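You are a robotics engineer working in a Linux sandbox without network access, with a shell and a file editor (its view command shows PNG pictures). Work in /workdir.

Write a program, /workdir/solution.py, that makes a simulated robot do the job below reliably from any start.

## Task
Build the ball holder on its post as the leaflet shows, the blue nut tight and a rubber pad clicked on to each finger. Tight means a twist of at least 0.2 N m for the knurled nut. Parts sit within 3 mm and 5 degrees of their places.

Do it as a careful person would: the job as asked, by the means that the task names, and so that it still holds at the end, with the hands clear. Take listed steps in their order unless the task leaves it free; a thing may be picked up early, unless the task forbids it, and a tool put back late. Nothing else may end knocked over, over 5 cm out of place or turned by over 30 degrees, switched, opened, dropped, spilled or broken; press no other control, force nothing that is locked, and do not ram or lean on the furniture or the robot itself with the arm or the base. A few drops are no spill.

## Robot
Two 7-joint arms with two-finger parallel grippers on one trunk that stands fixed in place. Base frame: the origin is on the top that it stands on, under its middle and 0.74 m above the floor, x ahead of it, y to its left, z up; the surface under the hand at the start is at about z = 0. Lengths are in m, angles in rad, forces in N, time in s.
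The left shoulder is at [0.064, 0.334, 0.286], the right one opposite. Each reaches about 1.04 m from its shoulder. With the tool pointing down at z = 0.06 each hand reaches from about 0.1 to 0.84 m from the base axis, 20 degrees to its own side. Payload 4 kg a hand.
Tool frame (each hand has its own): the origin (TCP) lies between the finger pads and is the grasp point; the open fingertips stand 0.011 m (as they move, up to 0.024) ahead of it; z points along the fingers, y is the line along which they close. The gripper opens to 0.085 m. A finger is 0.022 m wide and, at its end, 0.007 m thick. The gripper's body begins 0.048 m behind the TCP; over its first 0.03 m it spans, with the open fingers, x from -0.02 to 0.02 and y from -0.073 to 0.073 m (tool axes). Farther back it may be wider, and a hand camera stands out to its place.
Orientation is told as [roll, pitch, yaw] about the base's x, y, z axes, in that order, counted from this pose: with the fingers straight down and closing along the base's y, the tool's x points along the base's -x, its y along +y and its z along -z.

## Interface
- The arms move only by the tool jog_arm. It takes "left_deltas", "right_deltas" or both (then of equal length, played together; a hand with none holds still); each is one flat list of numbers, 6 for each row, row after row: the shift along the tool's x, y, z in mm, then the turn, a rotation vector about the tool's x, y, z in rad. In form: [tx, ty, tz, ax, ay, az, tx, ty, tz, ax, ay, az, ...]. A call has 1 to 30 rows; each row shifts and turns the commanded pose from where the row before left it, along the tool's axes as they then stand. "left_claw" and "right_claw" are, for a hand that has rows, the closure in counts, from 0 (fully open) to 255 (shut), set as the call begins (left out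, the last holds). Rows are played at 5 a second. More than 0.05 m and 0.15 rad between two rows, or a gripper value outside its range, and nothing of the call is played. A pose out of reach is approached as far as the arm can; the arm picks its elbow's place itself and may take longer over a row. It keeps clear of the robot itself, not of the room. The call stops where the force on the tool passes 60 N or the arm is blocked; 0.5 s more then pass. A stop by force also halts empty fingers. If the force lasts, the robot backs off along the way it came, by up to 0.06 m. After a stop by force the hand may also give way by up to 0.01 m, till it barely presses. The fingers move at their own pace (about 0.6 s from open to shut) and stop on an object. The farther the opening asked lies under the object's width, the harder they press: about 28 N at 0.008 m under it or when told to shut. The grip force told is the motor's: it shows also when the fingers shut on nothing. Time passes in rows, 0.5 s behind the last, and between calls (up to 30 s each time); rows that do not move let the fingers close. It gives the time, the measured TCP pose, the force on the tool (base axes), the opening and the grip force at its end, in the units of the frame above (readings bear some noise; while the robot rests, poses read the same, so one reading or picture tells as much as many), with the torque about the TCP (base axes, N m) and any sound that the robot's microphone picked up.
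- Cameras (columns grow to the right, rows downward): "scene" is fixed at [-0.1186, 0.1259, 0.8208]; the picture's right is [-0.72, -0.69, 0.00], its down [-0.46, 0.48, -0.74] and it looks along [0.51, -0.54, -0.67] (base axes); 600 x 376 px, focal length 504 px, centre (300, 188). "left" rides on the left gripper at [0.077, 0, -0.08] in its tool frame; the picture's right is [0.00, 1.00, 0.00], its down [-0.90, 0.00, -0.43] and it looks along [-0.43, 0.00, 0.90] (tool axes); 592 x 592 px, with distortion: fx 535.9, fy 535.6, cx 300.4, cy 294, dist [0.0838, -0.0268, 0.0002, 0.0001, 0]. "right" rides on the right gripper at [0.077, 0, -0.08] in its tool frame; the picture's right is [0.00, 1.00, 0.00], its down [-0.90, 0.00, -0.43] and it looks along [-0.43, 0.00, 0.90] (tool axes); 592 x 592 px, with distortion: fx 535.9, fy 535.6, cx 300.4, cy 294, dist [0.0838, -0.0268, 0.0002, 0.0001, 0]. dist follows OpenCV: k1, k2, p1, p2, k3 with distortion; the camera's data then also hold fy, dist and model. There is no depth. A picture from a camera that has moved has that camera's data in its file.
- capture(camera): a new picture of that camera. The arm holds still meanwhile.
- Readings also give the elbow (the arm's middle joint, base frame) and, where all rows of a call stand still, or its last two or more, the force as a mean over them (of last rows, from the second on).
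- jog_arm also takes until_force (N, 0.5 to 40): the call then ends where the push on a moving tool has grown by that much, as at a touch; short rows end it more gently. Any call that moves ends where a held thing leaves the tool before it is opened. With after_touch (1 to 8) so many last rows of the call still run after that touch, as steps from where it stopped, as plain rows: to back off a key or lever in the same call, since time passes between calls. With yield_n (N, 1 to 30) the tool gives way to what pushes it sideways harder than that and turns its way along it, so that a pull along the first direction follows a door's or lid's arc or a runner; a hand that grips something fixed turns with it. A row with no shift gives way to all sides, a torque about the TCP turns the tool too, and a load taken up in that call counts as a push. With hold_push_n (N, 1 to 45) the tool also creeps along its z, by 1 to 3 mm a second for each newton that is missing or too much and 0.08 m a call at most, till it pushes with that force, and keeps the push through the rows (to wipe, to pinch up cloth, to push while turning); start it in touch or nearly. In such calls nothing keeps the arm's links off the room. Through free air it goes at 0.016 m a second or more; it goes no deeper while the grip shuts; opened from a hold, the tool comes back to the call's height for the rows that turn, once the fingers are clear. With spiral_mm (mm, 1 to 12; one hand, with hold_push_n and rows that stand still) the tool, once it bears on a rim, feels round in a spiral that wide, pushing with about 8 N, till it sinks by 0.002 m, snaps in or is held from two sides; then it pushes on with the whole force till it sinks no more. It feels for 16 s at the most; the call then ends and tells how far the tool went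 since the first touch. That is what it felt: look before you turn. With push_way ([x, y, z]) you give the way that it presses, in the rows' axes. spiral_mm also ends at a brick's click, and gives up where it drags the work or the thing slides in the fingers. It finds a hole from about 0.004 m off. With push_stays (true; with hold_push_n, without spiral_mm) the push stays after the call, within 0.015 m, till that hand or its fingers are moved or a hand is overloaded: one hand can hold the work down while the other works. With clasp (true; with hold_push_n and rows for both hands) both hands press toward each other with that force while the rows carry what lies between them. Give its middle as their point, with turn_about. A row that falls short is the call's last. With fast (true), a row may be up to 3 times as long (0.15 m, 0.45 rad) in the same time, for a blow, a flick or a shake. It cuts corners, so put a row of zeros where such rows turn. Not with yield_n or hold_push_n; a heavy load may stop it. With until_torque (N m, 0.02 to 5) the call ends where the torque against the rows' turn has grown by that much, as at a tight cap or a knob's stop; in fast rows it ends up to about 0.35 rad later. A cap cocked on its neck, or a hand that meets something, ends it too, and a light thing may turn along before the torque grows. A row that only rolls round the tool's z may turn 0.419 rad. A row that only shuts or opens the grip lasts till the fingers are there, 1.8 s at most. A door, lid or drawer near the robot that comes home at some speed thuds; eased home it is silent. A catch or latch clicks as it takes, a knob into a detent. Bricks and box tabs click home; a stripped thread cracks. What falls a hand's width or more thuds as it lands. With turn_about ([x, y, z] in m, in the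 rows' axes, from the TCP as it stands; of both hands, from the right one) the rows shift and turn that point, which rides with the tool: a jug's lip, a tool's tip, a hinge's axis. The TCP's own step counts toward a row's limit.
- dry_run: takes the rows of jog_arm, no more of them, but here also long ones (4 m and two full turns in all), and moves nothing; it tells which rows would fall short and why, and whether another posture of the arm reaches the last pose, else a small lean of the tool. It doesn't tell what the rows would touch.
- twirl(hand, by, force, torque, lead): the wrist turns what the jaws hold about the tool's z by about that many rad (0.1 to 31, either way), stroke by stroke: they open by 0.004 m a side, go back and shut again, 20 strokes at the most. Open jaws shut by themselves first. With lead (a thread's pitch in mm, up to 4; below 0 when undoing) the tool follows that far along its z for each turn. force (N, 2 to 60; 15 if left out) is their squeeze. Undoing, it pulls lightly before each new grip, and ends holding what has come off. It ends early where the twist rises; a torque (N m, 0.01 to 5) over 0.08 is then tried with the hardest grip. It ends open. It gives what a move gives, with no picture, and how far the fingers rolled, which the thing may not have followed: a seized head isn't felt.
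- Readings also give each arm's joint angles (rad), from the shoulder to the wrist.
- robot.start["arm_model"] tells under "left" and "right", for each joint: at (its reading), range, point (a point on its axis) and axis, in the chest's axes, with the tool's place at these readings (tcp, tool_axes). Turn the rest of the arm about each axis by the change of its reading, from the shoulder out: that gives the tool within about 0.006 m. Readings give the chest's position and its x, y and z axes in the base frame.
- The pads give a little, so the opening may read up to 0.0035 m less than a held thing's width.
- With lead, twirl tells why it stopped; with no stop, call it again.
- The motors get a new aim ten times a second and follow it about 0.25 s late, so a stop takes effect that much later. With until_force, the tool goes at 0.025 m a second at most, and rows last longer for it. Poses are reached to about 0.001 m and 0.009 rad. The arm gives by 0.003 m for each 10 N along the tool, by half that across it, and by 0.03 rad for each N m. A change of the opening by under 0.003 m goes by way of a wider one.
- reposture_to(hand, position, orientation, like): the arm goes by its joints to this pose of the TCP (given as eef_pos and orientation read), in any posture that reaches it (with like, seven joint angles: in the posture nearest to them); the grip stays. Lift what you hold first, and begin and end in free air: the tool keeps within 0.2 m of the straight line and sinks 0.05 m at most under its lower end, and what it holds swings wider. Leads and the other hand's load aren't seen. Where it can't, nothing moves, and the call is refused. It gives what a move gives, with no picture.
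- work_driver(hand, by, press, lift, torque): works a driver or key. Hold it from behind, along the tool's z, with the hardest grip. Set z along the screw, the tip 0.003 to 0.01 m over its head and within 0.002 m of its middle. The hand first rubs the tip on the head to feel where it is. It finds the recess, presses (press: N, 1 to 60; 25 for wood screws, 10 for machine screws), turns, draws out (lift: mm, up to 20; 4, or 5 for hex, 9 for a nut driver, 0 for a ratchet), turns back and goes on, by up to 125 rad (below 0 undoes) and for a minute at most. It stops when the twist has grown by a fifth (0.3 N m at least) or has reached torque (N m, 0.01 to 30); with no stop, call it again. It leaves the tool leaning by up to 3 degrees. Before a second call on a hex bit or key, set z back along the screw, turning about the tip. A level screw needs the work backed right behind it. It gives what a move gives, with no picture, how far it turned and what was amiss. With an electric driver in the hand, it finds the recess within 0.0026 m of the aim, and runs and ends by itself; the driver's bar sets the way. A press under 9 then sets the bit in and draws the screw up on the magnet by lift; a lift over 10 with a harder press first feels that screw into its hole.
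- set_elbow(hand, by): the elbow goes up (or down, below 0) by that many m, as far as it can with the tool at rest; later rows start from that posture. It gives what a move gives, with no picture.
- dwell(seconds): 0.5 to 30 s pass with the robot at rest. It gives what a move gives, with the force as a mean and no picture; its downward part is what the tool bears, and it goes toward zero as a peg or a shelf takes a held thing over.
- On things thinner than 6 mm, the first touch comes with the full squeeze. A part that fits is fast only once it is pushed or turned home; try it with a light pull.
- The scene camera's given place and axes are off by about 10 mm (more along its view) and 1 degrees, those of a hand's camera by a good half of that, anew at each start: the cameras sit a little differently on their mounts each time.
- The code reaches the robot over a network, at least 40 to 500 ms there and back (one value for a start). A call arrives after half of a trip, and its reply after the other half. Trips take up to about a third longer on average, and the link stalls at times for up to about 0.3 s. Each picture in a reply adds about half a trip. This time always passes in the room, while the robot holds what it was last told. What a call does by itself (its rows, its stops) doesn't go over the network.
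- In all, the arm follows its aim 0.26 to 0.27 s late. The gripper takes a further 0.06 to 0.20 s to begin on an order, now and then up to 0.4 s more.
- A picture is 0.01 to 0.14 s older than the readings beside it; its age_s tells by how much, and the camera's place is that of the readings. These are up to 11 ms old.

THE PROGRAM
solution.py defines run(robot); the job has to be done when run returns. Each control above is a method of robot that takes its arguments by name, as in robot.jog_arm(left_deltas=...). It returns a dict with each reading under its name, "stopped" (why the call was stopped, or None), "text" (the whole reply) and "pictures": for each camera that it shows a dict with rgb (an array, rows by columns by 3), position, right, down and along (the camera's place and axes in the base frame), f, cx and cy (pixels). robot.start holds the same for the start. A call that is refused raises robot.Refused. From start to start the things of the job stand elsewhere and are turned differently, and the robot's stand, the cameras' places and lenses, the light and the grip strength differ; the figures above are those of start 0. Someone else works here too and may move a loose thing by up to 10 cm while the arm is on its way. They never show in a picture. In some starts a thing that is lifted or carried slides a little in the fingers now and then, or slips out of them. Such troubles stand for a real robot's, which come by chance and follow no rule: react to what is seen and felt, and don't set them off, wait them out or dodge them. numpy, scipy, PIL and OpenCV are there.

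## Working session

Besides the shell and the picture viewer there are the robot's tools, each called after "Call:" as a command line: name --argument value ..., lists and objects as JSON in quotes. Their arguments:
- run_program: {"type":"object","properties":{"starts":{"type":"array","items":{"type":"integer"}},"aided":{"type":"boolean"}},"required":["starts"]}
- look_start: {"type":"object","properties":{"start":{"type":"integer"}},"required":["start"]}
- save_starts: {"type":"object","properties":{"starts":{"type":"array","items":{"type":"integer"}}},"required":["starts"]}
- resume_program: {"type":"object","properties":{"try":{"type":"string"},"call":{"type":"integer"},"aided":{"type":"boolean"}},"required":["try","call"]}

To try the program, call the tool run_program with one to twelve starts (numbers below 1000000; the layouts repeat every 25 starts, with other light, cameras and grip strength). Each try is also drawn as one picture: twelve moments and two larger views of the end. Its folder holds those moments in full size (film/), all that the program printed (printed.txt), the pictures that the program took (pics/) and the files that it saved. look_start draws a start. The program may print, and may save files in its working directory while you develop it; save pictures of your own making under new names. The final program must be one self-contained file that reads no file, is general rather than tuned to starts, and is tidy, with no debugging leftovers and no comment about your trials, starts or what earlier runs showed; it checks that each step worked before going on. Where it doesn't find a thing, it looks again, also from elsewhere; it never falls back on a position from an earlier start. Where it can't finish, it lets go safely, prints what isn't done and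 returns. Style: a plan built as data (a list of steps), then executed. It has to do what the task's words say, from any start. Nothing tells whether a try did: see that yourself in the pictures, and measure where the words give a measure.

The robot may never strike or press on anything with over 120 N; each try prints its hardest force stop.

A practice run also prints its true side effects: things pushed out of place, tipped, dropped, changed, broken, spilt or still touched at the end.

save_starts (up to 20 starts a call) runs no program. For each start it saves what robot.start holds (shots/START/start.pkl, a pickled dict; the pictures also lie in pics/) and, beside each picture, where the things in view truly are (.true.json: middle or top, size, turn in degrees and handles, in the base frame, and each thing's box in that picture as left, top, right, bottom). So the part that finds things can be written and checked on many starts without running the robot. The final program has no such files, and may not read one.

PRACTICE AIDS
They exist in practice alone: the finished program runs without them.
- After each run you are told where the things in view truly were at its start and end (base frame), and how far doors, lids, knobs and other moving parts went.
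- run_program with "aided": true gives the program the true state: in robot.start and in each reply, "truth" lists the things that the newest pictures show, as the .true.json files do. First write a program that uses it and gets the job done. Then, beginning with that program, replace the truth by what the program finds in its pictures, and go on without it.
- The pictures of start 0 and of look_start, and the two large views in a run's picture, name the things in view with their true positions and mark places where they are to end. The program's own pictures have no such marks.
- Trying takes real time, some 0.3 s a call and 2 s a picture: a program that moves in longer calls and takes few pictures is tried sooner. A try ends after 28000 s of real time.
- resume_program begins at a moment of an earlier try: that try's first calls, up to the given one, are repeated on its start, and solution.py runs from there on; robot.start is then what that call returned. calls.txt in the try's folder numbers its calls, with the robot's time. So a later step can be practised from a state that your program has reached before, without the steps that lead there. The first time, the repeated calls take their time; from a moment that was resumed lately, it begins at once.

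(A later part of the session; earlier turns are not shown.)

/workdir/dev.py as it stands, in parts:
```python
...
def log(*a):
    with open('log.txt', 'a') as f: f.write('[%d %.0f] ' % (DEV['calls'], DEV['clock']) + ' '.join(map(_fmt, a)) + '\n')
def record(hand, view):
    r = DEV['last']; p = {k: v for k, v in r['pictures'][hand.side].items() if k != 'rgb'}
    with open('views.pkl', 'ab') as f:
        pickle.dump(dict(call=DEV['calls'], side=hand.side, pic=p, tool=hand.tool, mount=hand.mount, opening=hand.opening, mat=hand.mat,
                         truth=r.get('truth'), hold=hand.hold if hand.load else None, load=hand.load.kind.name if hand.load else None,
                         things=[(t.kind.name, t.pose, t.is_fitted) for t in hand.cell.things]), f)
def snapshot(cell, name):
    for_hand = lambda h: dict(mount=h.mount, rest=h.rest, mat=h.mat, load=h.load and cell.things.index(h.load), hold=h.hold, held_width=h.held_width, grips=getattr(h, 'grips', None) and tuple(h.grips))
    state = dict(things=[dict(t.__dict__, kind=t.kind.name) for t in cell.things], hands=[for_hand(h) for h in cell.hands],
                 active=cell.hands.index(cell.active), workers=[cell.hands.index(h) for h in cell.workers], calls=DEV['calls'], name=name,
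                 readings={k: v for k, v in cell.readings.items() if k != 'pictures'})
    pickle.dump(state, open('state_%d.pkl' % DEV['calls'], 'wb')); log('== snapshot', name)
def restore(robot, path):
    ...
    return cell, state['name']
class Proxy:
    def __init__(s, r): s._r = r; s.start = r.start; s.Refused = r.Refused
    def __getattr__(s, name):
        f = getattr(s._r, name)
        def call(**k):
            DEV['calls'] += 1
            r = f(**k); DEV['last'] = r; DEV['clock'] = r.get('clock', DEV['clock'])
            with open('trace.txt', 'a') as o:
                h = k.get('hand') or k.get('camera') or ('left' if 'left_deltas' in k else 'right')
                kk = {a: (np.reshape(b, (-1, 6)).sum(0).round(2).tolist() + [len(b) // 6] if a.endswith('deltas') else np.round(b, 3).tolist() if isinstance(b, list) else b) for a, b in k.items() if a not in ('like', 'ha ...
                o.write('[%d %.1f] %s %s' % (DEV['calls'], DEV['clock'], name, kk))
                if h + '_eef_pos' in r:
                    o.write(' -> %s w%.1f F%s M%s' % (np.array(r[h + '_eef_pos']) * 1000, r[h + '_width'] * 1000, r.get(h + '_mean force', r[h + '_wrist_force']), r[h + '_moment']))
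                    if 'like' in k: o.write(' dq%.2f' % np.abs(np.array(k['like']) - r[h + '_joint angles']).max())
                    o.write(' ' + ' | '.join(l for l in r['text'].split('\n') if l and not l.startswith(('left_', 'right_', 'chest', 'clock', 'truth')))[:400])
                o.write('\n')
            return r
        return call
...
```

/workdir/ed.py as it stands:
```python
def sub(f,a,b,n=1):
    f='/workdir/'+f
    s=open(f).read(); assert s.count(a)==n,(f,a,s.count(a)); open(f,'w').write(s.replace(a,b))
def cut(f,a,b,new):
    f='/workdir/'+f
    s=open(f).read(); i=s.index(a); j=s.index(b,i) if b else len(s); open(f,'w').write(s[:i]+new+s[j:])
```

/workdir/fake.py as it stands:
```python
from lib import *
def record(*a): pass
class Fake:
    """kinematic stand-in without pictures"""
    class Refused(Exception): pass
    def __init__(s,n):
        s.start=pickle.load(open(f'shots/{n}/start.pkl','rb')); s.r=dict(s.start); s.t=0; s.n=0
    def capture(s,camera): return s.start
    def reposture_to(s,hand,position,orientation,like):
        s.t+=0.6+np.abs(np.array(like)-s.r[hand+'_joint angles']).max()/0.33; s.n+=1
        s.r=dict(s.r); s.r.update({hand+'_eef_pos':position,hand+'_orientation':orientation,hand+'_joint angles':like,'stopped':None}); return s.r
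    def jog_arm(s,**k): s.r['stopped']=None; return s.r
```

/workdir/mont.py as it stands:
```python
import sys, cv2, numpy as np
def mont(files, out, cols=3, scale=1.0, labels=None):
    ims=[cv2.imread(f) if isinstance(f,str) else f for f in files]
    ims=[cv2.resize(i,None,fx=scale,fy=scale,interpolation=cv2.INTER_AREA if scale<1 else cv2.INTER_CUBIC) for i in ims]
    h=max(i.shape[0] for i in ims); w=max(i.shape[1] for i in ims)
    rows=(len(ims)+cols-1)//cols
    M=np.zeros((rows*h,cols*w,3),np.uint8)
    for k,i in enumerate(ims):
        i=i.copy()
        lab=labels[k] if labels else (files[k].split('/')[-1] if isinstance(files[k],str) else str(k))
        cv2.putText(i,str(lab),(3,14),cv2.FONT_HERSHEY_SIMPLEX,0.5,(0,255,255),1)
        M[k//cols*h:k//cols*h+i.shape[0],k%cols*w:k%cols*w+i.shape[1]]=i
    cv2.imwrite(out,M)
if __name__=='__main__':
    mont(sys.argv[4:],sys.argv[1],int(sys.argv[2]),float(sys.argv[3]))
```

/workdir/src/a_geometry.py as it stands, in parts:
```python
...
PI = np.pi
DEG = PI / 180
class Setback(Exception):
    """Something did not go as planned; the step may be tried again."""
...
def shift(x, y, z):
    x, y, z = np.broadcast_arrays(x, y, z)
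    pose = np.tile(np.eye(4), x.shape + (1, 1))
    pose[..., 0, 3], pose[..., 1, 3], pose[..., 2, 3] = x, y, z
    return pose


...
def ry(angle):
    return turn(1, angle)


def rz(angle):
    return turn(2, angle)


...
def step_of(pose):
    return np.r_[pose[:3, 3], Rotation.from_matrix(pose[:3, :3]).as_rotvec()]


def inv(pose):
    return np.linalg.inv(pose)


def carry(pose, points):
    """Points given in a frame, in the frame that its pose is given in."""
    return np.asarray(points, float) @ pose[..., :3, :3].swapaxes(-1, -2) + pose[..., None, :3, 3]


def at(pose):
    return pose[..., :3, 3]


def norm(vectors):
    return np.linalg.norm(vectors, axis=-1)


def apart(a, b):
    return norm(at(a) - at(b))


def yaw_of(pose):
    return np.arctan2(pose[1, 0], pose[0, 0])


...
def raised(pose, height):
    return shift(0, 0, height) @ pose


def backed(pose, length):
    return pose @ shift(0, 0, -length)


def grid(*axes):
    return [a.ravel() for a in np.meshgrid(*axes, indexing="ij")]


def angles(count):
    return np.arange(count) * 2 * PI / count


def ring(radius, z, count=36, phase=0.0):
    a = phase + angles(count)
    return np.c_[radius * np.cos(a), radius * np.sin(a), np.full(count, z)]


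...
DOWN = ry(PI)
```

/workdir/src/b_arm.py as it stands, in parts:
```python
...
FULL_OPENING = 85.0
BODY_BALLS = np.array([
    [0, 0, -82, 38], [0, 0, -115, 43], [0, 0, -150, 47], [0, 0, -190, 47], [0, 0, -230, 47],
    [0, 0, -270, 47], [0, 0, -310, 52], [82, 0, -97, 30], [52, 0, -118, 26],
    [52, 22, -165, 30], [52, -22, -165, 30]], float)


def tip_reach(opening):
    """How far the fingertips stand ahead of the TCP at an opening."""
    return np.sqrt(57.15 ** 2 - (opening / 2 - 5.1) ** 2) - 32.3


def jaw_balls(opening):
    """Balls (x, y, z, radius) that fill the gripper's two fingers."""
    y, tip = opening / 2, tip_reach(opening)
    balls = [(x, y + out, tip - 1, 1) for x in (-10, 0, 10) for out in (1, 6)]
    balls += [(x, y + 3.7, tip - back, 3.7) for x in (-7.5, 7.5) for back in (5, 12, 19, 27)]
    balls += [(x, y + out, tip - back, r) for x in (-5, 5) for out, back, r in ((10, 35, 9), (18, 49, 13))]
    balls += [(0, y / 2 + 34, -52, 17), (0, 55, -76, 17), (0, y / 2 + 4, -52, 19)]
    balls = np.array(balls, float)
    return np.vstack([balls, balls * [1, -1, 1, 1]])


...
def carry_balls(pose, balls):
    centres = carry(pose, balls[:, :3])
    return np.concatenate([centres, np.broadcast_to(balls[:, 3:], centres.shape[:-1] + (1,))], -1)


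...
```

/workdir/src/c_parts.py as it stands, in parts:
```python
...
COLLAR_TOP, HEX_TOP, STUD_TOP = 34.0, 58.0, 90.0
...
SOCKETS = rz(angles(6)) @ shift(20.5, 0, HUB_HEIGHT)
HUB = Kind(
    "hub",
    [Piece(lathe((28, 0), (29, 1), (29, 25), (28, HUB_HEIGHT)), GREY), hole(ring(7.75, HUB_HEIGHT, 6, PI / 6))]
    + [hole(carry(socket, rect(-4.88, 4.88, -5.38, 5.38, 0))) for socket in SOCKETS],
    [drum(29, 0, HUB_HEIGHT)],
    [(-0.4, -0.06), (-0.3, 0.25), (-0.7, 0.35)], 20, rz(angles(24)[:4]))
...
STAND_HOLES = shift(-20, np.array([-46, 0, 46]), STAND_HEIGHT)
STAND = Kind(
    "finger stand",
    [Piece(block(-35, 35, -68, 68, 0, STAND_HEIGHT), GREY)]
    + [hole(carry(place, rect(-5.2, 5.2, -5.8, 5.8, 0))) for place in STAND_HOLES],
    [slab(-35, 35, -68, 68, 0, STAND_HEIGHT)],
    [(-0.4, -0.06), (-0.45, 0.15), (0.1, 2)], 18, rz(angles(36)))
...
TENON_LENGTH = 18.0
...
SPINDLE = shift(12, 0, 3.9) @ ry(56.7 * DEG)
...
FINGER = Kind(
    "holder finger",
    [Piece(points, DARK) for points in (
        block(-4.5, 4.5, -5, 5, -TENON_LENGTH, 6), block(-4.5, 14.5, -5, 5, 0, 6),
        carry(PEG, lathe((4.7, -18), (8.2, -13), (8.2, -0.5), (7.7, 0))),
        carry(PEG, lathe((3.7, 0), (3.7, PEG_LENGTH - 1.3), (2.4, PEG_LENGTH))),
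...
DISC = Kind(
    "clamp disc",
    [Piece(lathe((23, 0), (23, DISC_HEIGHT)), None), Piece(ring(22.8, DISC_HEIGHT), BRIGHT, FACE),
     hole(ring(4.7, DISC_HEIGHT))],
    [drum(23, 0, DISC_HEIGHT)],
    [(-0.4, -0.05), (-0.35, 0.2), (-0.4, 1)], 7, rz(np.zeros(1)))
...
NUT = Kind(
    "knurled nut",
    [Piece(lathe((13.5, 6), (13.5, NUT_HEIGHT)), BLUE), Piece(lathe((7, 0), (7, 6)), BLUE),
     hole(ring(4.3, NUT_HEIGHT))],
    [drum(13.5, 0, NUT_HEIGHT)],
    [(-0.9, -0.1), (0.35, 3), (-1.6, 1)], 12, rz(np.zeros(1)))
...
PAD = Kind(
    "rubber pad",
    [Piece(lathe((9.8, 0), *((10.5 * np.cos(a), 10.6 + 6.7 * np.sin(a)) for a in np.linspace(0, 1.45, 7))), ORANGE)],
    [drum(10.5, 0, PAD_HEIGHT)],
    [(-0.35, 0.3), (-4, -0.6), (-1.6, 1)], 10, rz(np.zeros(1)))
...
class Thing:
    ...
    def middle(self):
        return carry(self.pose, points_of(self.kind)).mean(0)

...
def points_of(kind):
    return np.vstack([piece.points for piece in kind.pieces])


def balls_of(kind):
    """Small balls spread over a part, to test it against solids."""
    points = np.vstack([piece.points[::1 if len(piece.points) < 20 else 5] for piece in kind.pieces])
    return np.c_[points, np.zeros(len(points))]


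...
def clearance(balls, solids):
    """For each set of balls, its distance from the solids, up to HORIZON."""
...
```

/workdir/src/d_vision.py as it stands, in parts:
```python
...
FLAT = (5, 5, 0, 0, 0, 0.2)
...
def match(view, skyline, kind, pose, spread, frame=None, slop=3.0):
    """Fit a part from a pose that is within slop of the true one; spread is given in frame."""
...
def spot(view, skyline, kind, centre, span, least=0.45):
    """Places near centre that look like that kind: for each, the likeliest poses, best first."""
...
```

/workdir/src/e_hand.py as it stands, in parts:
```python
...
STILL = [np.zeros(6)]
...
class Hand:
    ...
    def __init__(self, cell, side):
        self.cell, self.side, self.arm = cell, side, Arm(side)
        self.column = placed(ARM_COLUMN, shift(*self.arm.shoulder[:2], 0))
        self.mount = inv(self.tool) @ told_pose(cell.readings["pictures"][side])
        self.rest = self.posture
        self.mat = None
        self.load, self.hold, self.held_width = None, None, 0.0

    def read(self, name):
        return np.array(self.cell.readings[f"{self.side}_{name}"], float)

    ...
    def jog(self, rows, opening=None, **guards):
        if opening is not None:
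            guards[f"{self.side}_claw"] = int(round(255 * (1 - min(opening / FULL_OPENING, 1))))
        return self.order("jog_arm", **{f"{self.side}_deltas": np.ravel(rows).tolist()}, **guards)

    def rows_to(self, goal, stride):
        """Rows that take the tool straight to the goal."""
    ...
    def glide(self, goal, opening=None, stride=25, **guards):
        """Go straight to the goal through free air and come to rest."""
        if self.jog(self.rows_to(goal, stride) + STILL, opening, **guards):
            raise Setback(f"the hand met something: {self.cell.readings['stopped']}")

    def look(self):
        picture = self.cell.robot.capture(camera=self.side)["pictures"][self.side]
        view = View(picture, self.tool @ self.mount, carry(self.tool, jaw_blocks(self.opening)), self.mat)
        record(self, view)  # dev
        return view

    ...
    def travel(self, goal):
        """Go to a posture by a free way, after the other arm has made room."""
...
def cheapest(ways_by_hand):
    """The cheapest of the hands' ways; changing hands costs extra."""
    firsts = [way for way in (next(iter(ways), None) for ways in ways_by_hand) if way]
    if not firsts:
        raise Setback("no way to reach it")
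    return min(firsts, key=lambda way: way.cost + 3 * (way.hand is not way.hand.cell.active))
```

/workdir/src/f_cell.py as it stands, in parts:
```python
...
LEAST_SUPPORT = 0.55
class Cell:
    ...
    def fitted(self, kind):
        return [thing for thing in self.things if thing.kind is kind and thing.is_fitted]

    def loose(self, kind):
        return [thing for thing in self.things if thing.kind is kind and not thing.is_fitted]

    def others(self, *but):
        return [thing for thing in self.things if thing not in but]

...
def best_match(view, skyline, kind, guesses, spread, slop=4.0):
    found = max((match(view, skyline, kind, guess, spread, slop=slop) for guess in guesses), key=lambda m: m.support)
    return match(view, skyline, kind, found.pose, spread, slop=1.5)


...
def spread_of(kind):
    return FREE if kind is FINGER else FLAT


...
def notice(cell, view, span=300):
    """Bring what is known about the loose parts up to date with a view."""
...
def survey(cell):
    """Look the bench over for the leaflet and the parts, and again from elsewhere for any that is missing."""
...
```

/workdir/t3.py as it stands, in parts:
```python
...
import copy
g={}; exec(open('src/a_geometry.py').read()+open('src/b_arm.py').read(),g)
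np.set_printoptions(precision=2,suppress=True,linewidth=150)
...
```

Call:
run_program --starts '[7]' --aided true

```text
start 7: the program ran to its end; ended at 450 s after 183 calls; force stops 0; side effects: none; picture: runs/009_start7/film.png
truly, at the start (base frame, m): holder hub middle [0.427, -0.026, 0.013], turned 42.0 degrees; holder finger middle [0.248, 0.119, 0.009], turned 60.0 degrees; holder finger middle [0.131, 0.088, 0.01], turned -106.0 degrees; holder finger middle [0.041, 0.207, 0.01], turned 17.0 degrees; holder finger middle [0.412, -0.204, 0.009], turned -104.0 degrees; holder finger middle [0.172, -0.161, 0.009], turned -35.0 degrees; clamp disc middle [0.437, -0.362, 0.004], turned 151.0 degrees; knurled nut middle [0.075, -0.171, 0.008], turned 172.0 degrees; rubber pad middle [0.283, -0.047, 0.009], turned 22.0 degrees; rubber pad middle [0.346, 0.215, 0.009], turned -160.0 degrees; rubber pad middle [0.146, -0.075, 0.009], turned -74.0 degrees; rubber pad middle [0.057, -0.218, 0.009], turned 19.0 degrees; rubber pad middle [0.326, -0.209, 0.009], turned -177.0 degrees; leaflet middle [0.604, -0.133, 0.133], turned -89.0 degrees; parts bin middle [0.59, 0.195, 0.063], turned -88.0 degrees; finger stand middle [0.324, 0.084, 0.011], turned -91.0 degrees
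truly, at the end (base frame, m): holder hub middle [0.427, -0.026, 0.013], turned 42.0 degrees; holder finger middle [0.248, 0.119, 0.009], turned 60.0 degrees; holder finger middle [0.131, 0.088, 0.01], turned -106.0 degrees; holder finger middle [0.041, 0.207, 0.01], turned 17.0 degrees; holder finger middle [0.26, -0.489, 0.009], turned 66.0 degrees; holder finger middle [0.412, -0.204, 0.009], turned -104.0 degrees; holder finger middle [0.172, -0.161, 0.009], turned -35.0 degrees; clamp disc middle [0.431, -0.415, 0.004], turned 153.0 degrees; knurled nut middle [0.075, -0.171, 0.008], turned 172.0 degrees; rubber pad middle [0.283, -0.047, 0.009], turned 22.0 degrees; rubber pad middle [0.346, 0.215, 0.009], turned -160.0 degrees; rubber pad middle [0.146, -0.075, 0.009], turned -74.0 degrees; rubber pad middle [0.057, -0.218, 0.009], turned 19.0 degrees; rubber pad middle [0.326, -0.209, 0.009], turned -177.0 degrees; rubber pad middle [0.215, -0.316, 0.009], turned -178.0 degrees; leaflet middle [0.604, -0.133, 0.133], turned -89.0 degrees
solution.py:1093: UserWarning: Gimbal lock detected. Setting third angle to zero since it is not possible to uniquely determine all angles.
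  hand.travel(way.posture); hand.jog(STILL)
t 450.2 cpu 88 calls 183
```

```bash
cd /workdir && grep -v "calib \|new " runs/009_start7/log.txt | cut -c1-400; grep until_force runs/009_start7/trace.txt | head -4 | cut -c1-500
```

```text
[2 3] post [ 262.77 -129.54    0.  ] 0.96
[2 3] == snapshot find_post
[20 28] calibrated right [ -5.51  -3.88 -11.57  -0.95  -4.63   2.53   6.91  -3.97  -5.31] [0.03 0.17 0.22] 0.92
[20 28] post [ 265.24 -129.98    0.  ] -0.01
[41 66] calibrated left [-2.07  0.92 -5.38  3.93  4.96 -0.94 -0.12 -0.12  1.67] [-0.02  0.16  0.11] 0.92
[41 66] post [ 265.12 -130.1     0.  ] 0.08
[41 66] == snapshot calibrate_cameras
[61 93] survey Counter({'holder finger': 6, 'rubber pad': 6, 'finger stand': 2, 'post': 1, 'leaflet': 1, 'hub': 1, 'knurled nut': 1, 'clamp disc': 1})
[61 93] == snapshot survey
[70 132] tip0 open 0.20 model 24.62 touch 23.90 [0.3 0.2 1.7] 23.90 [-0.3  0.5  0.9] [-0.01  0.02 -0.01] True
[70 132] clock: 132.5
left_eef_pos: [0.36, 0.3302, 0.3997]
left_orientation: [0.0, 0.0, 0.784]
left_wrist_force: [0.1, 0.6, 1.1]
left_moment: [0.01, -0.02, 0.01]
left_width: 0.0854
left_grip_force: 0.0
left_joint angles: [0.087, -0.037, 0.089, 1.599, 0.003, 1.58, 2.36]
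left_elbow: [0.0452, 0.3369, 0.7053]
right_eef_pos: [0.4603, 0.05, 0.0239]
right_orientation: [0.002, -0.002, 1.569]
right_wrist_force: [-0.3, 0.5, 0.9]
right_moment: [-0.01, 0.02, -0.01]
right_width: 0.0002
right_grip_force: 21.7
right_joint angles: [0.773, 0.885, 0.031, 1.456, -0.037, 0.801, -2.3]
right_elbow: [0.2934, -0.1044, 0.5563]
right joints allow a turn about the tool's z of: [1.396, -6.109]
chest position: [0.0001, -0.0, 0.2858]
chest axes: [[1.0, 0.0, 0.0], [0.0, 1.0, 0.0], [0.0, 0.0, 1.0]]
stopped in row 15 (right hand): the force on the tool changed by as much as was asked; the commanded pose now lies on the row's line, as far along as the tool got (stopped, text, clock, left_eef_pos, left_orientation, left_wrist_force, left_moment, left_width, left_grip_force, left_joint angles, left_elbow, right_eef_pos, right_orientation, right_wrist_force, right_moment, right_width, right_grip_
[76 150] tip21 open 20.90 model 24.59 touch 24.00 [ 0.  -1.3  0.2] 24.10 [-0.4  0.2  1.3] [-0.03  0.    0.02] True
[83 168] tip46 open 45.90 model 21.97 touch 21.70 [-0.8 -0.6  0.2] 21.60 [-1.5 -0.2 -0.1] [-0.02 -0.01  0.04] True
[89 186] tip58 open 57.90 model 19.61 touch 19.50 [-0.8 -0.1  0.8] 19.50 [-0.1  0.6  0.5] [-0.02 -0.09  0.  ] True
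[97 206] tip85 open 85.50 model 10.91 touch 11.00 [0.5 0.4 0.2] 11.00 [-0.3 -0.1  1.2] [-0.01 -0.04  0.02] True
[105 226] pitch45 open 34.50 model 24.05 touch 24.20 [ 0.5 -0.5  1.5] 24.20 [ 0.3 -0.4  0.7] [ 0.    0.02 -0.01] True
[113 250] pitch-45 open 34.50 model 24.05 touch 24.30 [ 0.3 -0.3  1.5] 24.00 [ 0.7 -0.5  1.7] [-0.02 -0.01  0.  ] True
[121 272] pitch60 open 34.50 model 20.96 touch 21.00 [-0.6 -0.4  1.3] 21.20 [-0.4  0.2  0.7] [-0.02 -0.02  0.02] True
[130 299] pitch75 open 34.50 model 16.78 touch 29.40 [-0.5  0.3  0.8] 29.60 [-0.4  0.2  0. ] [-0.02 -0.01  0.  ] True
[137 323] pitch-60 open 34.50 model 52.51 touch 33.20 [-1.3  0.8  0.7] 33.10 [-0.1 -0.7  0.7] [-0.05  0.01 -0.04] True
[144 340] pitch-75 open 34.50 model 84.10 touch 65.30 [ 0.6 -0.8  0. ] 65.30 [ 0.2  0.5 -0.7] [-0.02 -0.06  0.02] True
[153 370] pitch90 open 34.50 model 52.00 touch 53.50 [1.2 0.2 0.5] 53.40 [ 0.1 -0.5  0.3] [0.01 0.   0.01] True
[161 393] roll30 open 34.50 model 32.07 touch 31.50 [0.  0.9 1.2] 31.10 [ 0.2 -0.5  0.4] [-0.02  0.   -0.02] True
[168 413] roll55 open 33.90 model 32.80 touch 33.30 [-0.6 -0.6  0. ] 33.40 [-0.4 -0.5  0.2] [ 0.   -0.03  0.  ] True
[175 431] roll70 open 34.30 model 42.69 touch 38.20 [0.2 0.  0.3] 38.00 [0.1 0.2 0.4] [-0.02  0.03  0.01] True
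[182 449] roll85 open 34.30 model 65.17 touch 59.90 [-0.3  0.1 -0.4] 59.70 [ 1.2  0.2 -0.4] [-0.02  0.02 -0.04] True
[68 127.7] jog_arm {'right_deltas': [0.15, 0.0, 75.0, 0.0, 0.0, -0.0, 26], 'until_force': 3} -> [459.7  49.5  23.9] w0.2 F[0.3, 0.2, 1.7] M[0.02, 0.01, 0.0] right joints allow a turn about the tool's z of: [1.396, -6.109] | stopped in row 18 (right hand): the force on the tool changed by as much as was asked; the commanded pose now lies on the row's line, as far along as the tool got
[70 132.5] jog_arm {'right_deltas': [0.02, 0.0, 8.0, 0.0, 0.0, -0.0, 21], 'until_force': 2} -> [460.3  50.   23.9] w0.2 F[-0.3, 0.5, 0.9] M[-0.01, 0.02, -0.01] right joints allow a turn about the tool's z of: [1.396, -6.109] | stopped in row 15 (right hand): the force on the tool changed by as much as was asked; the commanded pose now lies on the row's line, as far along as the tool got
[74 145.9] jog_arm {'right_deltas': [0.15, 0.0, 75.0, 0.0, 0.0, -0.0, 26], 'until_force': 3} -> [459.4  49.8  24. ] w20.9 F[0.0, -1.3, 0.2] M[0.0, -0.03, 0.02] right joints allow a turn about the tool's z of: [1.396, -6.109] | stopped in row 18 (right hand): the force on the tool changed by as much as was asked; the commanded pose now lies on the row's line, as far along as the tool got
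[76 149.8] jog_arm {'right_deltas': [0.02, 0.0, 8.0, 0.0, 0.0, -0.0, 21], 'until_force': 2} -> [459.2  49.7  24.1] w20.9 F[-0.4, 0.2, 1.3] M[-0.03, 0.0, 0.02] right joints allow a turn about the tool's z of: [1.396, -6.109] | stopped in row 10 (right hand): the force on the tool changed by as much as was asked; the commanded pose now lies on the row's line, as far along as the tool got
```

```bash
cd /workdir && ls runs/009_start7/film; python3 mont.py view/a.png 2 1.0 runs/009_start7/film/{07,08,09,10}*.png 2>&1 | tail -1; grep -n "^\[12[2-9]\|^\[130\|^\[15[0-3]" runs/009_start7/trace.txt | cut -c1-260
```

```text
00_0s.png
01_22s.png
02_40s.png
03_66s.png
04_92s.png
05_128s.png
06_159s.png
07_197s.png
08_250s.png
09_318s.png
10_372s.png
11_450s.png
122:[122 273.4] jog_arm {'right_deltas': [38.99, -0.46, -21.67, 0.0, -0.0, -0.0, 3]} -> [ 480.9 -449.7   66.3] w34.5 F[-0.3, -0.8, -0.2] M[0.03, -0.03, -0.02] right joints allow a turn about the tool's z of: [2.269, -5.934]
123:[123 274.6] jog_arm {'right_deltas': [0.0, 0.0, 0.0, 0.0, 0.0, 0.0, 3], 'right_claw': 153} -> [ 480.9 -449.8   66. ] w34.5 F[0.42, 0.22, -0.21] M[0.02, 0.01, -0.01] right joints allow a turn about the tool's z of: [2.269, -5.934]
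124:[124 283.6] reposture_to {'position': [0.571, -0.567, 0.068], 'orientation': [0.336, 0.602, 2.793]} -> [ 570.6 -567.3   68.1] w34.5 F[0.0, -1.4, 0.1] M[0.01, 0.01, 0.03] dq0.10 
125:[125 287.0] reposture_to {'position': [0.452, -0.462, 0.13], 'orientation': [-0.139, 0.641, -2.785]} -> [ 451.2 -462.1  130.1] w34.5 F[0.2, -0.9, 0.6] M[-0.01, -0.03, -0.01] dq0.06 
126:[126 290.0] reposture_to {'position': [0.5, -0.43, 0.062], 'orientation': [0.0, 1.309, -2.356]} -> [ 499.7 -430.3   61.8] w34.5 F[0.3, -0.1, -0.3] M[-0.02, 0.02, 0.0] dq0.06 
127:[127 291.0] jog_arm {'right_deltas': [0.0, 0.0, 0.0, 0.0, 0.0, 0.0, 1]} -> [ 499.6 -430.2   61.8] w34.5 F[-0.29, -0.1, -0.02] M[-0.02, -0.02, 0.01] right joints allow a turn about the tool's z of: [2.967, -2.967]
128:[128 294.2] jog_arm {'right_deltas': [-72.41, 0.27, 19.55, -0.0, 0.0, 0.0, 26], 'until_force': 3} -> [ 500.8 -429.8   29.4] w34.5 F[-0.5, 0.3, 0.8] M[0.02, 0.01, -0.04] right joints allow a turn about the tool's z of: [2.967, -2.967] | stopped in row 13 (r
129:[129 295.4] jog_arm {'right_deltas': [3.86, -0.01, -1.05, -0.0, -0.0, -0.0, 3]} -> [ 500.7 -429.9   33.5] w34.5 F[-0.1, 0.3, 0.1] M[0.02, 0.03, -0.05] right joints allow a turn about the tool's z of: [2.967, -2.967]
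130:[130 298.7] jog_arm {'right_deltas': [-7.72, 0.03, 2.09, -0.0, -0.0, -0.0, 21], 'until_force': 2} -> [ 500.  -429.1   29.6] w34.5 F[-0.4, 0.2, 0.0] M[-0.02, -0.01, 0.0] right joints allow a turn about the tool's z of: [2.967, -2.967] | stopped in row 14 (r
150:[150 361.2] jog_arm {'right_deltas': [0.0, 0.0, 0.0, 0.0, 0.0, 0.0, 1]} -> [ 200.2 -450.2   97.2] w34.5 F[0.01, 0.26, 0.28] M[0.04, 0.04, 0.0] right joints allow a turn about the tool's z of: [3.316, -0.175]
151:[151 365.2] jog_arm {'right_deltas': [-75.0, -0.07, -0.35, 0.0, -0.0, 0.0, 26], 'until_force': 3} -> [ 200.5 -449.7   53.5] w34.5 F[1.2, 0.2, 0.5] M[0.01, 0.01, -0.01] right joints allow a turn about the tool's z of: [3.665, -0.175] | stopped in row 17 (ri
152:[152 366.4] jog_arm {'right_deltas': [4.0, 0.0, 0.01, -0.0, -0.0, 0.0, 3]} -> [ 200.9 -449.7   58. ] w34.5 F[-0.6, 0.2, 0.0] M[0.02, 0.0, 0.03] right joints allow a turn about the tool's z of: [3.491, -0.175]
153:[153 369.5] jog_arm {'right_deltas': [-8.0, -0.01, -0.04, 0.0, 0.0, 0.0, 21], 'until_force': 2} -> [ 200.3 -450.1   53.4] w34.5 F[0.1, -0.5, 0.3] M[0.01, 0.0, 0.01] right joints allow a turn about the tool's z of: [3.665, -0.175] | stopped in row 13 (right
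```

View /workdir/runs/009_start7/film.png

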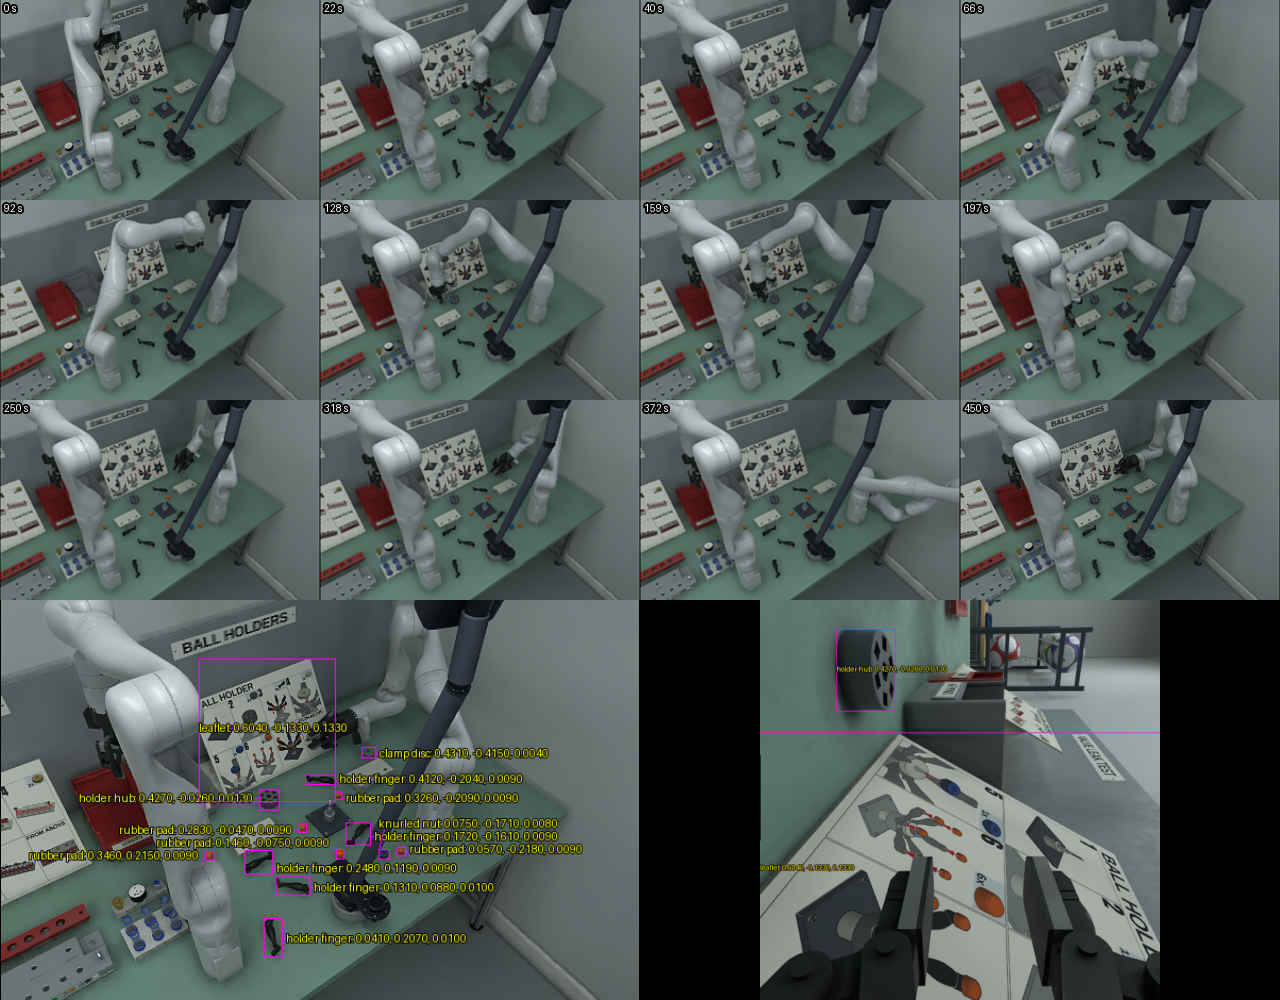

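```bash
cd /workdir && python3 - <<'E'
from ed import *
cut('src/b_arm.py','BODY_BALLS =','\n\ndef tip_reach','''BODY_BALLS = np.array(
    [[0, 0, -80, 32], [80, 0, -97, 23], [55, 0, -115, 24], [52, 22, -165, 30], [52, -22, -165, 30]]
    + [[*point, 16] for point in ring(38, -99, 8)] + [[0, 0, z, 54] for z in range(-135, -311, -35)], float)
''')
sub('src/b_arm.py','''    return np.sqrt(57.15 ** 2 - (opening / 2 - 5.1) ** 2) - 32.3''','''    return np.sqrt(57.15 ** 2 - (opening / 2 - 5.1) ** 2) - 32.5''')
sub('src/b_arm.py','(0, 55, -76, 17)','(0, 53, -73, 16)')
sub('src/e_hand.py','''        self.load, self.hold, self.held_width = None, None, 0.0
''','''        self.load = self.hold = self.grips = None
        self.held_width = 0.0
''')
sub('src/e_hand.py','''    def look(self):''','''    def settle(self, goal, opening=None, **guards):
        """Glide to the goal and take up what is left of the way."""
        for _ in range(3):
            self.glide(goal, opening, **guards)
            if apart(self.tool, goal) < 0.4 and norm(step_of(inv(goal) @ self.tool)[3:]) < 0.006:
                break

    def press(self, depth, stride, force, **guards):
        """Go down by that much, or till something bears the tool; returns whether something did."""
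        return bool(self.jog(self.rows_to(raised(self.tool, -depth), stride), until_force=force, **guards))

    def look(self):''')
E
cat > src/g_handling.py <<'E'


# ---------------------------------------------------------------- taking and placing

HOVER = 80.0
GUARD = 5.0

# Tool poses in a part's frame and their costs, the part's width there, and the play beside each jaw.
Grips = namedtuple("Grips", "tools costs width play")
# Poses that a part may be put in, their costs, and from how high it is lowered.
Places = namedtuple("Places", "poses costs rise")

# For each round part: its width, the height where the jaws meet it, and the height of their tips.
ROUND = {HUB.name: (58, 18, 9), DISC.name: (45, 7, 1), NUT.name: (27, 12, 3), PAD.name: (21, 11, 2)}


def round_grips(kind, leans=(0,)):
    """Grips across a round part from above."""
    width, height, lowest = ROUND[kind.name]
    lean, yaw = grid(np.array(leans) * DEG, angles(24))
    depth = (height - lowest - 5 * np.abs(np.sin(lean))) / np.cos(lean)
    tools = shift(0, 0, height) @ rz(yaw) @ ry(lean) @ DOWN @ shift(6 * np.sign(lean), 0, depth - tip_reach(width))
    return Grips(tools, 3 * np.abs(lean), width, 6)


def belly_grips(finger, leans, best_lean):
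    """Grips across the belly of a lying finger; a lean over 0 is toward its knob."""
    belly = SPINDLE @ shift(0, 0, 37)
    up = (finger.pose @ belly)[2, :2]
    lean, roll, flip = grid(np.array(leans) * DEG, np.array([-15, 0, 15]) * DEG, [0, PI])
    tools = (belly @ rz(np.arctan2(up[1], up[0]) + roll) @ ry(-PI / 2 - lean)
             @ shift(4 * np.sign(lean), 0, 5.5 - tip_reach(20)) @ rz(flip))
    return Grips(tools, 2 * np.abs(lean - best_lean * DEG) + 1.5 * np.abs(roll) + 0.1 * flip, 20, 6)


def any_grips(thing):
    if thing.kind is FINGER:
        return belly_grips(thing, range(-45, 46, 15), 0)
    return round_grips(thing.kind, range(-45, 46, 15))


def gripper_balls(grips):
    return np.vstack([BODY_BALLS, jaw_balls(grips.width), jaw_balls(grips.width + 2 * grips.play)])


def placing_ways(hand, thing, hold, grips, places, start=None):
    tools, balls = places.poses @ inv(hold), gripper_balls(grips)
    leaving = np.vstack([balls, balls - [0, 0, 35, 0]])
    return hand.ways(raised(tools, places.rise), tools, places.costs, leaving, [thing], start)


def taking_ways(hand, thing, grips, places):
    """The ways to take a thing so that it can be put in one of the places, cheapest first."""
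    tools, onward, ways = thing.pose @ grips.tools, {}, []
    for way in hand.ways(backed(tools, HOVER), tools, grips.costs, gripper_balls(grips), [thing]):
        if len(onward) >= 8 and ways and way.cost > ways[0].cost:
            break
        if way.number not in onward:
            hold = inv(grips.tools[way.number])
            onward[way.number] = next(placing_ways(hand, thing, hold, grips, places, way.posture), None)
            if onward[way.number]:
                ways.append(way._replace(cost=way.cost + onward[way.number].cost))
    return sorted(ways, key=lambda way: way.cost)


def close_match(cell, view, thing):
    """Fit a loose part in a close view, also from other turns about its own axis."""
    guesses = [thing.pose]
    if thing.kind is FINGER:
        guesses = thing.pose @ SPINDLE @ rz(np.array([0, -20, 20, -45, 45]) * DEG) @ inv(SPINDLE)
    return best_match(view, view.skyline(cell.others(thing)), thing.kind, guesses, spread_of(thing.kind), 3)


def take(cell, thing, grips_for, places):
    """Take a loose thing so that it can be put in one of the places; returns the hand."""
    for _ in range(3):
        grips = grips_for(thing)
        way = cheapest(taking_ways(hand, thing, grips, places) for hand in cell.workers)
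        hand, before = way.hand, thing.pose
        hand.travel(way.posture)
        hand.jog(STILL, FULL_OPENING)
        view = hand.look()
        notice(cell, view, 130)
        if thing not in cell.things:
            raise Setback(f"the {thing.kind.name} is not where it was")
        found = close_match(cell, view, thing)
        if found.support > LEAST_SUPPORT and found.seen > 0.4:
            thing.pose = found.pose
        log("take", thing.kind.name, hand.side, thing.middle, found.support, found.seen, step_of(inv(before) @ thing.pose), way.cost)
        grips = grips_for(thing)
        goal = thing.pose @ grips.tools[way.number]
        near = hand.ways(backed(goal, HOVER)[None], goal[None], np.zeros(1), gripper_balls(grips), [thing])
        if apart(goal, backed(hand.tool, -HOVER)) < 10 and next(near, None):
            grasp(hand, thing, goal, grips)
            return hand
    raise Setback(f"the {thing.kind.name} is seen differently each time")


def grasp(hand, thing, goal, grips):
    """Close the jaws on a thing, lift it, and check that it came along."""
    opening, entry = grips.width + 2 * grips.play, backed(goal, HOVER)
    hand.glide(backed(goal, 50), opening)
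    hand.settle(goal, until_force=GUARD)
    hand.jog(STILL, 0)
    log("grasp", thing.kind.name, hand.opening, hand.read("wrist_force"))
    if not -4.5 < hand.opening - grips.width < 2.5:
        hand.jog(STILL, opening)
        raise Setback(f"the jaws did not close on the {thing.kind.name}")
    hand.load, hand.hold, hand.grips, hand.held_width = thing, inv(goal) @ thing.pose, grips, hand.opening
    hand.glide(raised(goal, 8))
    hand.glide(backed(raised(goal, 8), 35))


def measure_hold(hand, view):
    """Correct how the load lies in the jaws from a view of it."""
    thing, contact = hand.load, hand.tool @ shift(0, 0, tip_reach(hand.held_width) - 6)
    skyline = view.skyline()
    guesses = [hand.tool @ hand.hold]
    if thing.kind is FINGER and hand.grips.width > 15:
        guesses = guesses[0] @ SPINDLE @ rz(np.array([0, -8, 8]) * DEG) @ inv(SPINDLE)
    spread = (1, 0.1, 0.5, 0.01, 0.03, 0.03)
    found = max((match(view, skyline, thing.kind, guess, spread, contact) for guess in guesses), key=lambda m: m.support)
    log("hold", thing.kind.name, found.support, found.seen, step_of(inv(contact) @ found.pose @ inv(thing.pose) @ contact) * [1, 1, 1, 57, 57, 57])
    if found.support < 0.5:
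        raise Setback(f"the {thing.kind.name} does not lie in the jaws as it was taken")
    thing.pose, hand.hold = found.pose, inv(hand.tool) @ found.pose


def carry_to(hand, places):
    """Carry the load above the best of the places and look at it there; returns its number and the view."""
    way = cheapest([placing_ways(hand, hand.load, hand.hold, hand.grips, places)])
    hand.travel(way.posture)
    hand.jog(STILL)
    view = hand.look()
    measure_hold(hand, view)
    log("carry", way.number, way.cost, hand.posture)
    return way.number, view


def tool_for(hand, place, above=0.0):
    """The tool's pose that puts the load that high above a place."""
    return raised(place, above) @ inv(hand.hold)


def height_over(hand, place):
    return hand.load.pose[2, 3] - place[2, 3]


def release(hand):
    """Let go of the load and draw back."""
    thing, hand.load = hand.load, None
    hand.jog(STILL, hand.held_width + 2 * hand.grips.play + 1)
    hand.glide(backed(hand.tool, 20), stride=6, until_force=GUARD)
    hand.glide(backed(hand.tool, 40))
    return thing


def free_places(cell, thing):
    """Open spots on the bench, away from the post, where a thing can be laid down."""
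    post = at(cell.post.pose)
    x, y = grid(post[0] + np.arange(-180, 200, 20), post[1] + np.arange(-340, 341, 20))
    column = np.array([[0, 0, 0, 45 if thing.kind is FINGER else 25], [0, 0, 190, 100]], float)
    solids = cell.solids([thing]) + [solid for hand in cell.hands for solid in hand.column]
    room = clearance(carry_balls(shift(x, y, 0), column), solids)
    cost = np.hypot(x - thing.middle[0], y - thing.middle[1]) / 100 - room / 20
    cost[(room < 8) | (np.hypot(x - post[0], y - post[1]) < 175) | (x < 150)] = np.inf
    best = np.argsort(cost)[:min(16, np.isfinite(cost).sum())]
    lying = shift(*-thing.middle[:2], 0) @ thing.pose if thing.kind is FINGER else np.eye(4)
    lying = raised(lying, -carry(lying, points_of(thing.kind))[:, 2].min())
    poses = shift(x[best], y[best], 0)[:, None] @ rz(angles(8)) @ lying
    return Places(poses.reshape(-1, 4, 4), np.repeat(cost[best], 8), 30)


def relay(cell, thing):
    """Move a thing to an open spot."""
    places = free_places(cell, thing)
    hand = take(cell, thing, any_grips, places)
    place = places.poses[carry_to(hand, places)[0]]
    hand.glide(tool_for(hand, place, 5), until_force=GUARD)
    hand.press(8, 0.7, 2)
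    log("relay", thing.kind.name, thing.middle, height_over(hand, place))
    release(hand)
    thing.seen_from = np.inf


def fetch(cell, kind, grips_for, places):
    """Take one of the loose parts of a kind; one that cannot be taken where it lies is first moved."""
    if not cell.loose(kind):
        survey(cell)
    things = sorted(cell.loose(kind), key=lambda thing: apart(thing.pose, cell.post.pose))
    if not things:
        raise Setback(f"no {kind.name} is to be found")
    for thing in things:
        if any(taking_ways(hand, thing, grips_for(thing), places) for hand in cell.workers):
            return take(cell, thing, grips_for, places)
    relay(cell, things[0])
    return take(cell, things[0], grips_for, places)
E
cat > src/h_steps.py <<'E'


# ---------------------------------------------------------------- the assembly steps

# Where a part is tried next when it lands on the rim of its hole, in steps to either side.
PROBES = np.vstack([np.zeros(3), ring(1, 0, 6), ring(1.9, 0, 10, 0.3)])


def insert(hand, place, depth, step, force, probes=PROBES):
    """Lower the load into a place that it enters that far above its seat; returns how high it stayed."""
    for probe in probes:
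        hand.settle(tool_for(hand, place @ shift(*(step * probe)), depth + 2.5), until_force=GUARD)
        met = hand.press(6.5, 0.5, 2.5)
        log("probe", probe, met, height_over(hand, place) - depth, hand.read("wrist_force"))
        if height_over(hand, place) < depth - 2.2:
            break
    else:
        raise Setback(f"the {hand.load.kind.name} does not go in")
    met = hand.press(height_over(hand, place) + 2, 1, force)
    log("seat", met, height_over(hand, place), hand.read("wrist_force"), hand.read("moment"))
    return height_over(hand, place)


def clear_post(cell):
    """Move the small parts away that the built holder would overhang."""
    for thing in cell.loose(FINGER) + cell.loose(DISC) + cell.loose(NUT) + cell.loose(PAD):
        if thing in cell.things and norm((thing.middle - at(cell.post.pose))[:2]) < 140:
            relay(cell, thing)


def mount_hub(cell):
    places = Places(cell.post.pose @ shift(0, 0, COLLAR_TOP) @ rz(angles(6) + PI / 6), np.zeros(6), 75)
    hand = fetch(cell, HUB, lambda thing: round_grips(HUB), places)
    place = places.poses[carry_to(hand, places)[0]]
    hand.settle(tool_for(hand, place, STUD_TOP - COLLAR_TOP + 4))
    insert(hand, place, HEX_TOP - COLLAR_TOP, 0.6, 10)
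    hub = release(hand)
    hub.is_fitted = True
    view = hand.look()
    found = match(view, view.skyline(), HUB, place, (1, 1, 1, 0, 0, 0.1))
    log("hub", found.support, step_of(inv(place) @ found.pose) * [1, 1, 1, 57, 57, 57])
    hub.pose = place @ rz(yaw_of(inv(place) @ found.pose))


def stand_places(cell):
    """The stands' free holes, and for each its stand."""
    poses, stands = [], []
    for stand in cell.loose(STAND):
        for pose in (stand.pose @ STAND_HOLES[:, None] @ rz(angles(2))).reshape(-1, 4, 4):
            if clearance(carry_balls(raised(pose, 10), balls_of(FINGER)), cell.solids([stand])) > 12:
                poses.append(pose)
                stands.append(stand)
    return Places(np.array(poses), np.array([apart(pose, cell.post.pose) / 400 for pose in poses]), 55), stands


def stand_finger(cell):
    places, stands = stand_places(cell)
    hand = fetch(cell, FINGER, lambda thing: belly_grips(thing, (25, 35, 45), 45), places)
    number, view = carry_to(hand, places)
    stand = stands[number]
    found = match(view, view.skyline(cell.others(stand)), STAND, stand.pose, FLAT)
    log("stand", found.support, found.seen, step_of(inv(stand.pose) @ found.pose) * [1, 1, 1, 57, 57, 57])
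    place = found.pose @ inv(stand.pose) @ places.poses[number]
    stand.pose = found.pose
    hand.settle(tool_for(hand, place, TENON_LENGTH + 6))
    hand.look()
    insert(hand, place, TENON_LENGTH, 1.2, 5)
    finger = release(hand)
    hand.look()
    return finger


def heel_grips(finger):
    tools = shift(7, 0, 1) @ rz(np.array([PI, 0])) @ DOWN @ shift(0, 0, -tip_reach(10))
    return Grips(tools, np.array([0, 2]), 10, 2)


def socket_places(cell):
    sockets = [socket for socket in cell.fitted(HUB)[0].pose @ SOCKETS
               if all(apart(socket, finger.pose) > 8 for finger in cell.fitted(FINGER))]
    return Places(np.array(sockets), np.zeros(len(sockets)), 50)


def mount_finger(cell):
    finger = stand_finger(cell)
    snapshot(cell, "stood")  # dev
    places = socket_places(cell)
    hand = take(cell, finger, heel_grips, places)
    place = places.poses[carry_to(hand, places)[0]]
    hand.settle(tool_for(hand, place, TENON_LENGTH + 6))
    hand.look()
    insert(hand, place, TENON_LENGTH, 0.6, 10)
    release(hand).is_fitted = True
    hand.look()
E
cat > x1.py <<'E'
def run(robot):
    cv2.setNumThreads(1)
    cell, name = restore(robot, '/workdir/runs/009_start7/state_61.pkl')
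    for step in (clear_post, mount_hub, mount_finger):
        step(cell); snapshot(cell, step.__name__)
E
cat > t7.py <<'E'
from lib import *
import lib
from fake import Fake
exec(open('dev.py').read().split('class Proxy')[0].replace('def log','def _log').replace('def record','def _rec'))
cell,name=restore(type('R',(),dict(start={}))(), 'runs/009_start7/state_61.pkl')
def desc(g,n,t): T=t.pose@g.tools[n]; return 'z',T[:3,2],'x',T[:3,0]
places,stands=stand_places(cell); print(len(stands))
for t in cell.loose(FINGER):
    g=belly_grips(t,(25,35,45),45)
    for h in cell.workers:
        t0=time.time(); w=taking_ways(h,t,g,places)
        print(t.middle,h.side,len(w),'%.1fs'%(time.time()-t0),w and (round(w[0].cost,2),desc(g,w[0].number,t),(t.pose@SPINDLE)[:3,2]))
for t in cell.loose(PAD)[:2]+cell.loose(DISC):
    t0=time.time(); pl=free_places(cell,t); g=any_grips(t); w=taking_ways(cell.hands[0],t,g,pl); print(t.middle,at(pl.poses[0]),len(w),time.time()-t0,desc(g,w[0].number,t))
g=round_grips(DISC,(-30,0,30)); b=carry_balls(g.tools[::24],jaw_balls(45)); print((b[...,2]-b[...,3]).min(1))
print(heel_grips(None).tools[0])
E
python3 t7.py
```

```text
11
[ 54.03 200.54  17.48] right 4 0.2s (np.float64(7.54), ('z', array([-0.42,  0.34, -0.84]), 'x', array([ 0.87, -0.09, -0.48])), array([ 0.96, -0.26,  0.09]))
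[ 54.03 200.54  17.48] left 2 0.1s (np.float64(8.9), ('z', array([-0.42,  0.34, -0.84]), 'x', array([ 0.87, -0.09, -0.48])), array([ 0.96, -0.26,  0.09]))
[244.92 133.92  10.41] right 0 0.0s []
[244.92 133.92  10.41] left 0 0.0s []
[119.12  80.75  12.38] right 0 0.0s []
[119.12  80.75  12.38] left 0 0.0s []
[ 399.44 -212.41   11.74] right 0 0.0s []
[ 399.44 -212.41   11.74] left 2 0.1s (np.float64(8.87), ('z', array([ 0.32,  0.3 , -0.9 ]), 'x', array([0.65, 0.62, 0.44])), array([-0.72, -0.69, -0.02]))
[ 175.26 -174.52   12.39] right 0 0.0s []
[ 175.26 -174.52   12.39] left 0 0.0s []
[ 271.99 -482.35   13.41] right 5 0.1s (np.float64(7.34), ('z', array([-0.52, -0.34, -0.78]), 'x', array([-0.65, -0.43,  0.62])), array([0.83, 0.55, 0.11]))
[ 271.99 -482.35   13.41] left 0 0.0s []
[282.87 -47.69  12.72] [205.12  49.9    0.  ] 8 4.0881218910217285 ('z', array([-0.,  0., -1.]), 'x', array([ 0.09, -1.  , -0.  ]))
[345.46 214.7   12.72] [345.12 209.9    0.  ] 8 2.8297126293182373 ('z', array([-0.,  0., -1.]), 'x', array([ 0.21, -0.98, -0.  ]))
[ 436.37 -361.14    6.  ] [ 445.12 -370.1     0.  ] 8 1.8102293014526367 ('z', array([ 0.,  0., -1.]), 'x', array([-0.74, -0.67, -0.  ]))
[1.37 1.   1.37]
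[[ 1.   -0.   -0.    7.  ]
 [-0.   -1.    0.   -0.  ]
 [-0.    0.   -1.   25.65]
 [ 0.    0.    0.    1.  ]]
```

```bash
cd /workdir && python3 - <<'E'
from ed import *
cut('src/g_handling.py','    lean, roll, flip = grid','\n\ndef any_grips','''    lean, roll, flip = grid(np.array(leans) * DEG, np.array([-15, 0, 15]) * DEG, [0, PI])
    tools = (belly @ rz(np.arctan2(up[1], up[0]) + roll) @ ry(-PI / 2 - lean)
             @ shift(-4 * np.sign(lean), 0, 5.5 - tip_reach(20)) @ rz(PI - flip))
    jaws = carry_balls(finger.pose @ tools, np.vstack([jaw_balls(20), jaw_balls(30)]))
    short = (0.8 - (jaws[..., 2] - jaws[..., 3]).min(1)).clip(0, 2.5)
    costs = 2 * np.abs(lean - best_lean * DEG) + 1.5 * np.abs(roll) + 0.4 * flip + 0.3 * short
    return Grips(inv(finger.pose) @ raised(finger.pose @ tools, short), costs, 20, 5)
''')
sub('src/g_handling.py','len(onward) >= 8 and ways','len(ways) >= 4')
sub('src/g_handling.py','min(16, np','min(8, np')
E
python3 t7.py
```

```text
11
[ 54.03 200.54  17.48] right 5 0.2s (np.float64(8.69), ('z', array([-0.42,  0.34, -0.84]), 'x', array([ 0.87, -0.09, -0.48])), array([ 0.96, -0.26,  0.09]))
[ 54.03 200.54  17.48] left 0 0.1s []
[244.92 133.92  10.41] right 0 0.0s []
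[244.92 133.92  10.41] left 0 0.0s []
[119.12  80.75  12.38] right 0 0.0s []
[119.12  80.75  12.38] left 0 0.0s []
[ 399.44 -212.41   11.74] right 0 0.0s []
[ 399.44 -212.41   11.74] left 0 0.1s []
[ 175.26 -174.52   12.39] right 2 0.0s (np.float64(11.22), ('z', array([-0.42,  0.62, -0.66]), 'x', array([-0.07,  0.7 ,  0.71])), array([ 0.3 , -0.93, -0.2 ]))
[ 175.26 -174.52   12.39] left 0 0.0s []
[ 271.99 -482.35   13.41] right 9 0.2s (np.float64(6.74), ('z', array([-0.52, -0.09, -0.85]), 'x', array([-0.65, -0.61,  0.46])), array([0.83, 0.55, 0.11]))
[ 271.99 -482.35   13.41] left 0 0.0s []
[282.87 -47.69  12.72] [205.12  49.9    0.  ] 5 1.0527544021606445 ('z', array([-0.,  0., -1.]), 'x', array([ 0.09, -1.  , -0.  ]))
[345.46 214.7   12.72] [345.12 209.9    0.  ] 4 0.6951179504394531 ('z', array([-0.,  0., -1.]), 'x', array([ 0.21, -0.98, -0.  ]))
[ 436.37 -361.14    6.  ] [ 445.12 -370.1     0.  ] 4 0.6744122505187988 ('z', array([ 0.,  0., -1.]), 'x', array([-0.74, -0.67, -0.  ]))
[1.37 1.   1.37]
[[ 1.   -0.   -0.    7.  ]
 [-0.   -1.    0.   -0.  ]
 [-0.    0.   -1.   25.65]
 [ 0.    0.    0.    1.  ]]
```

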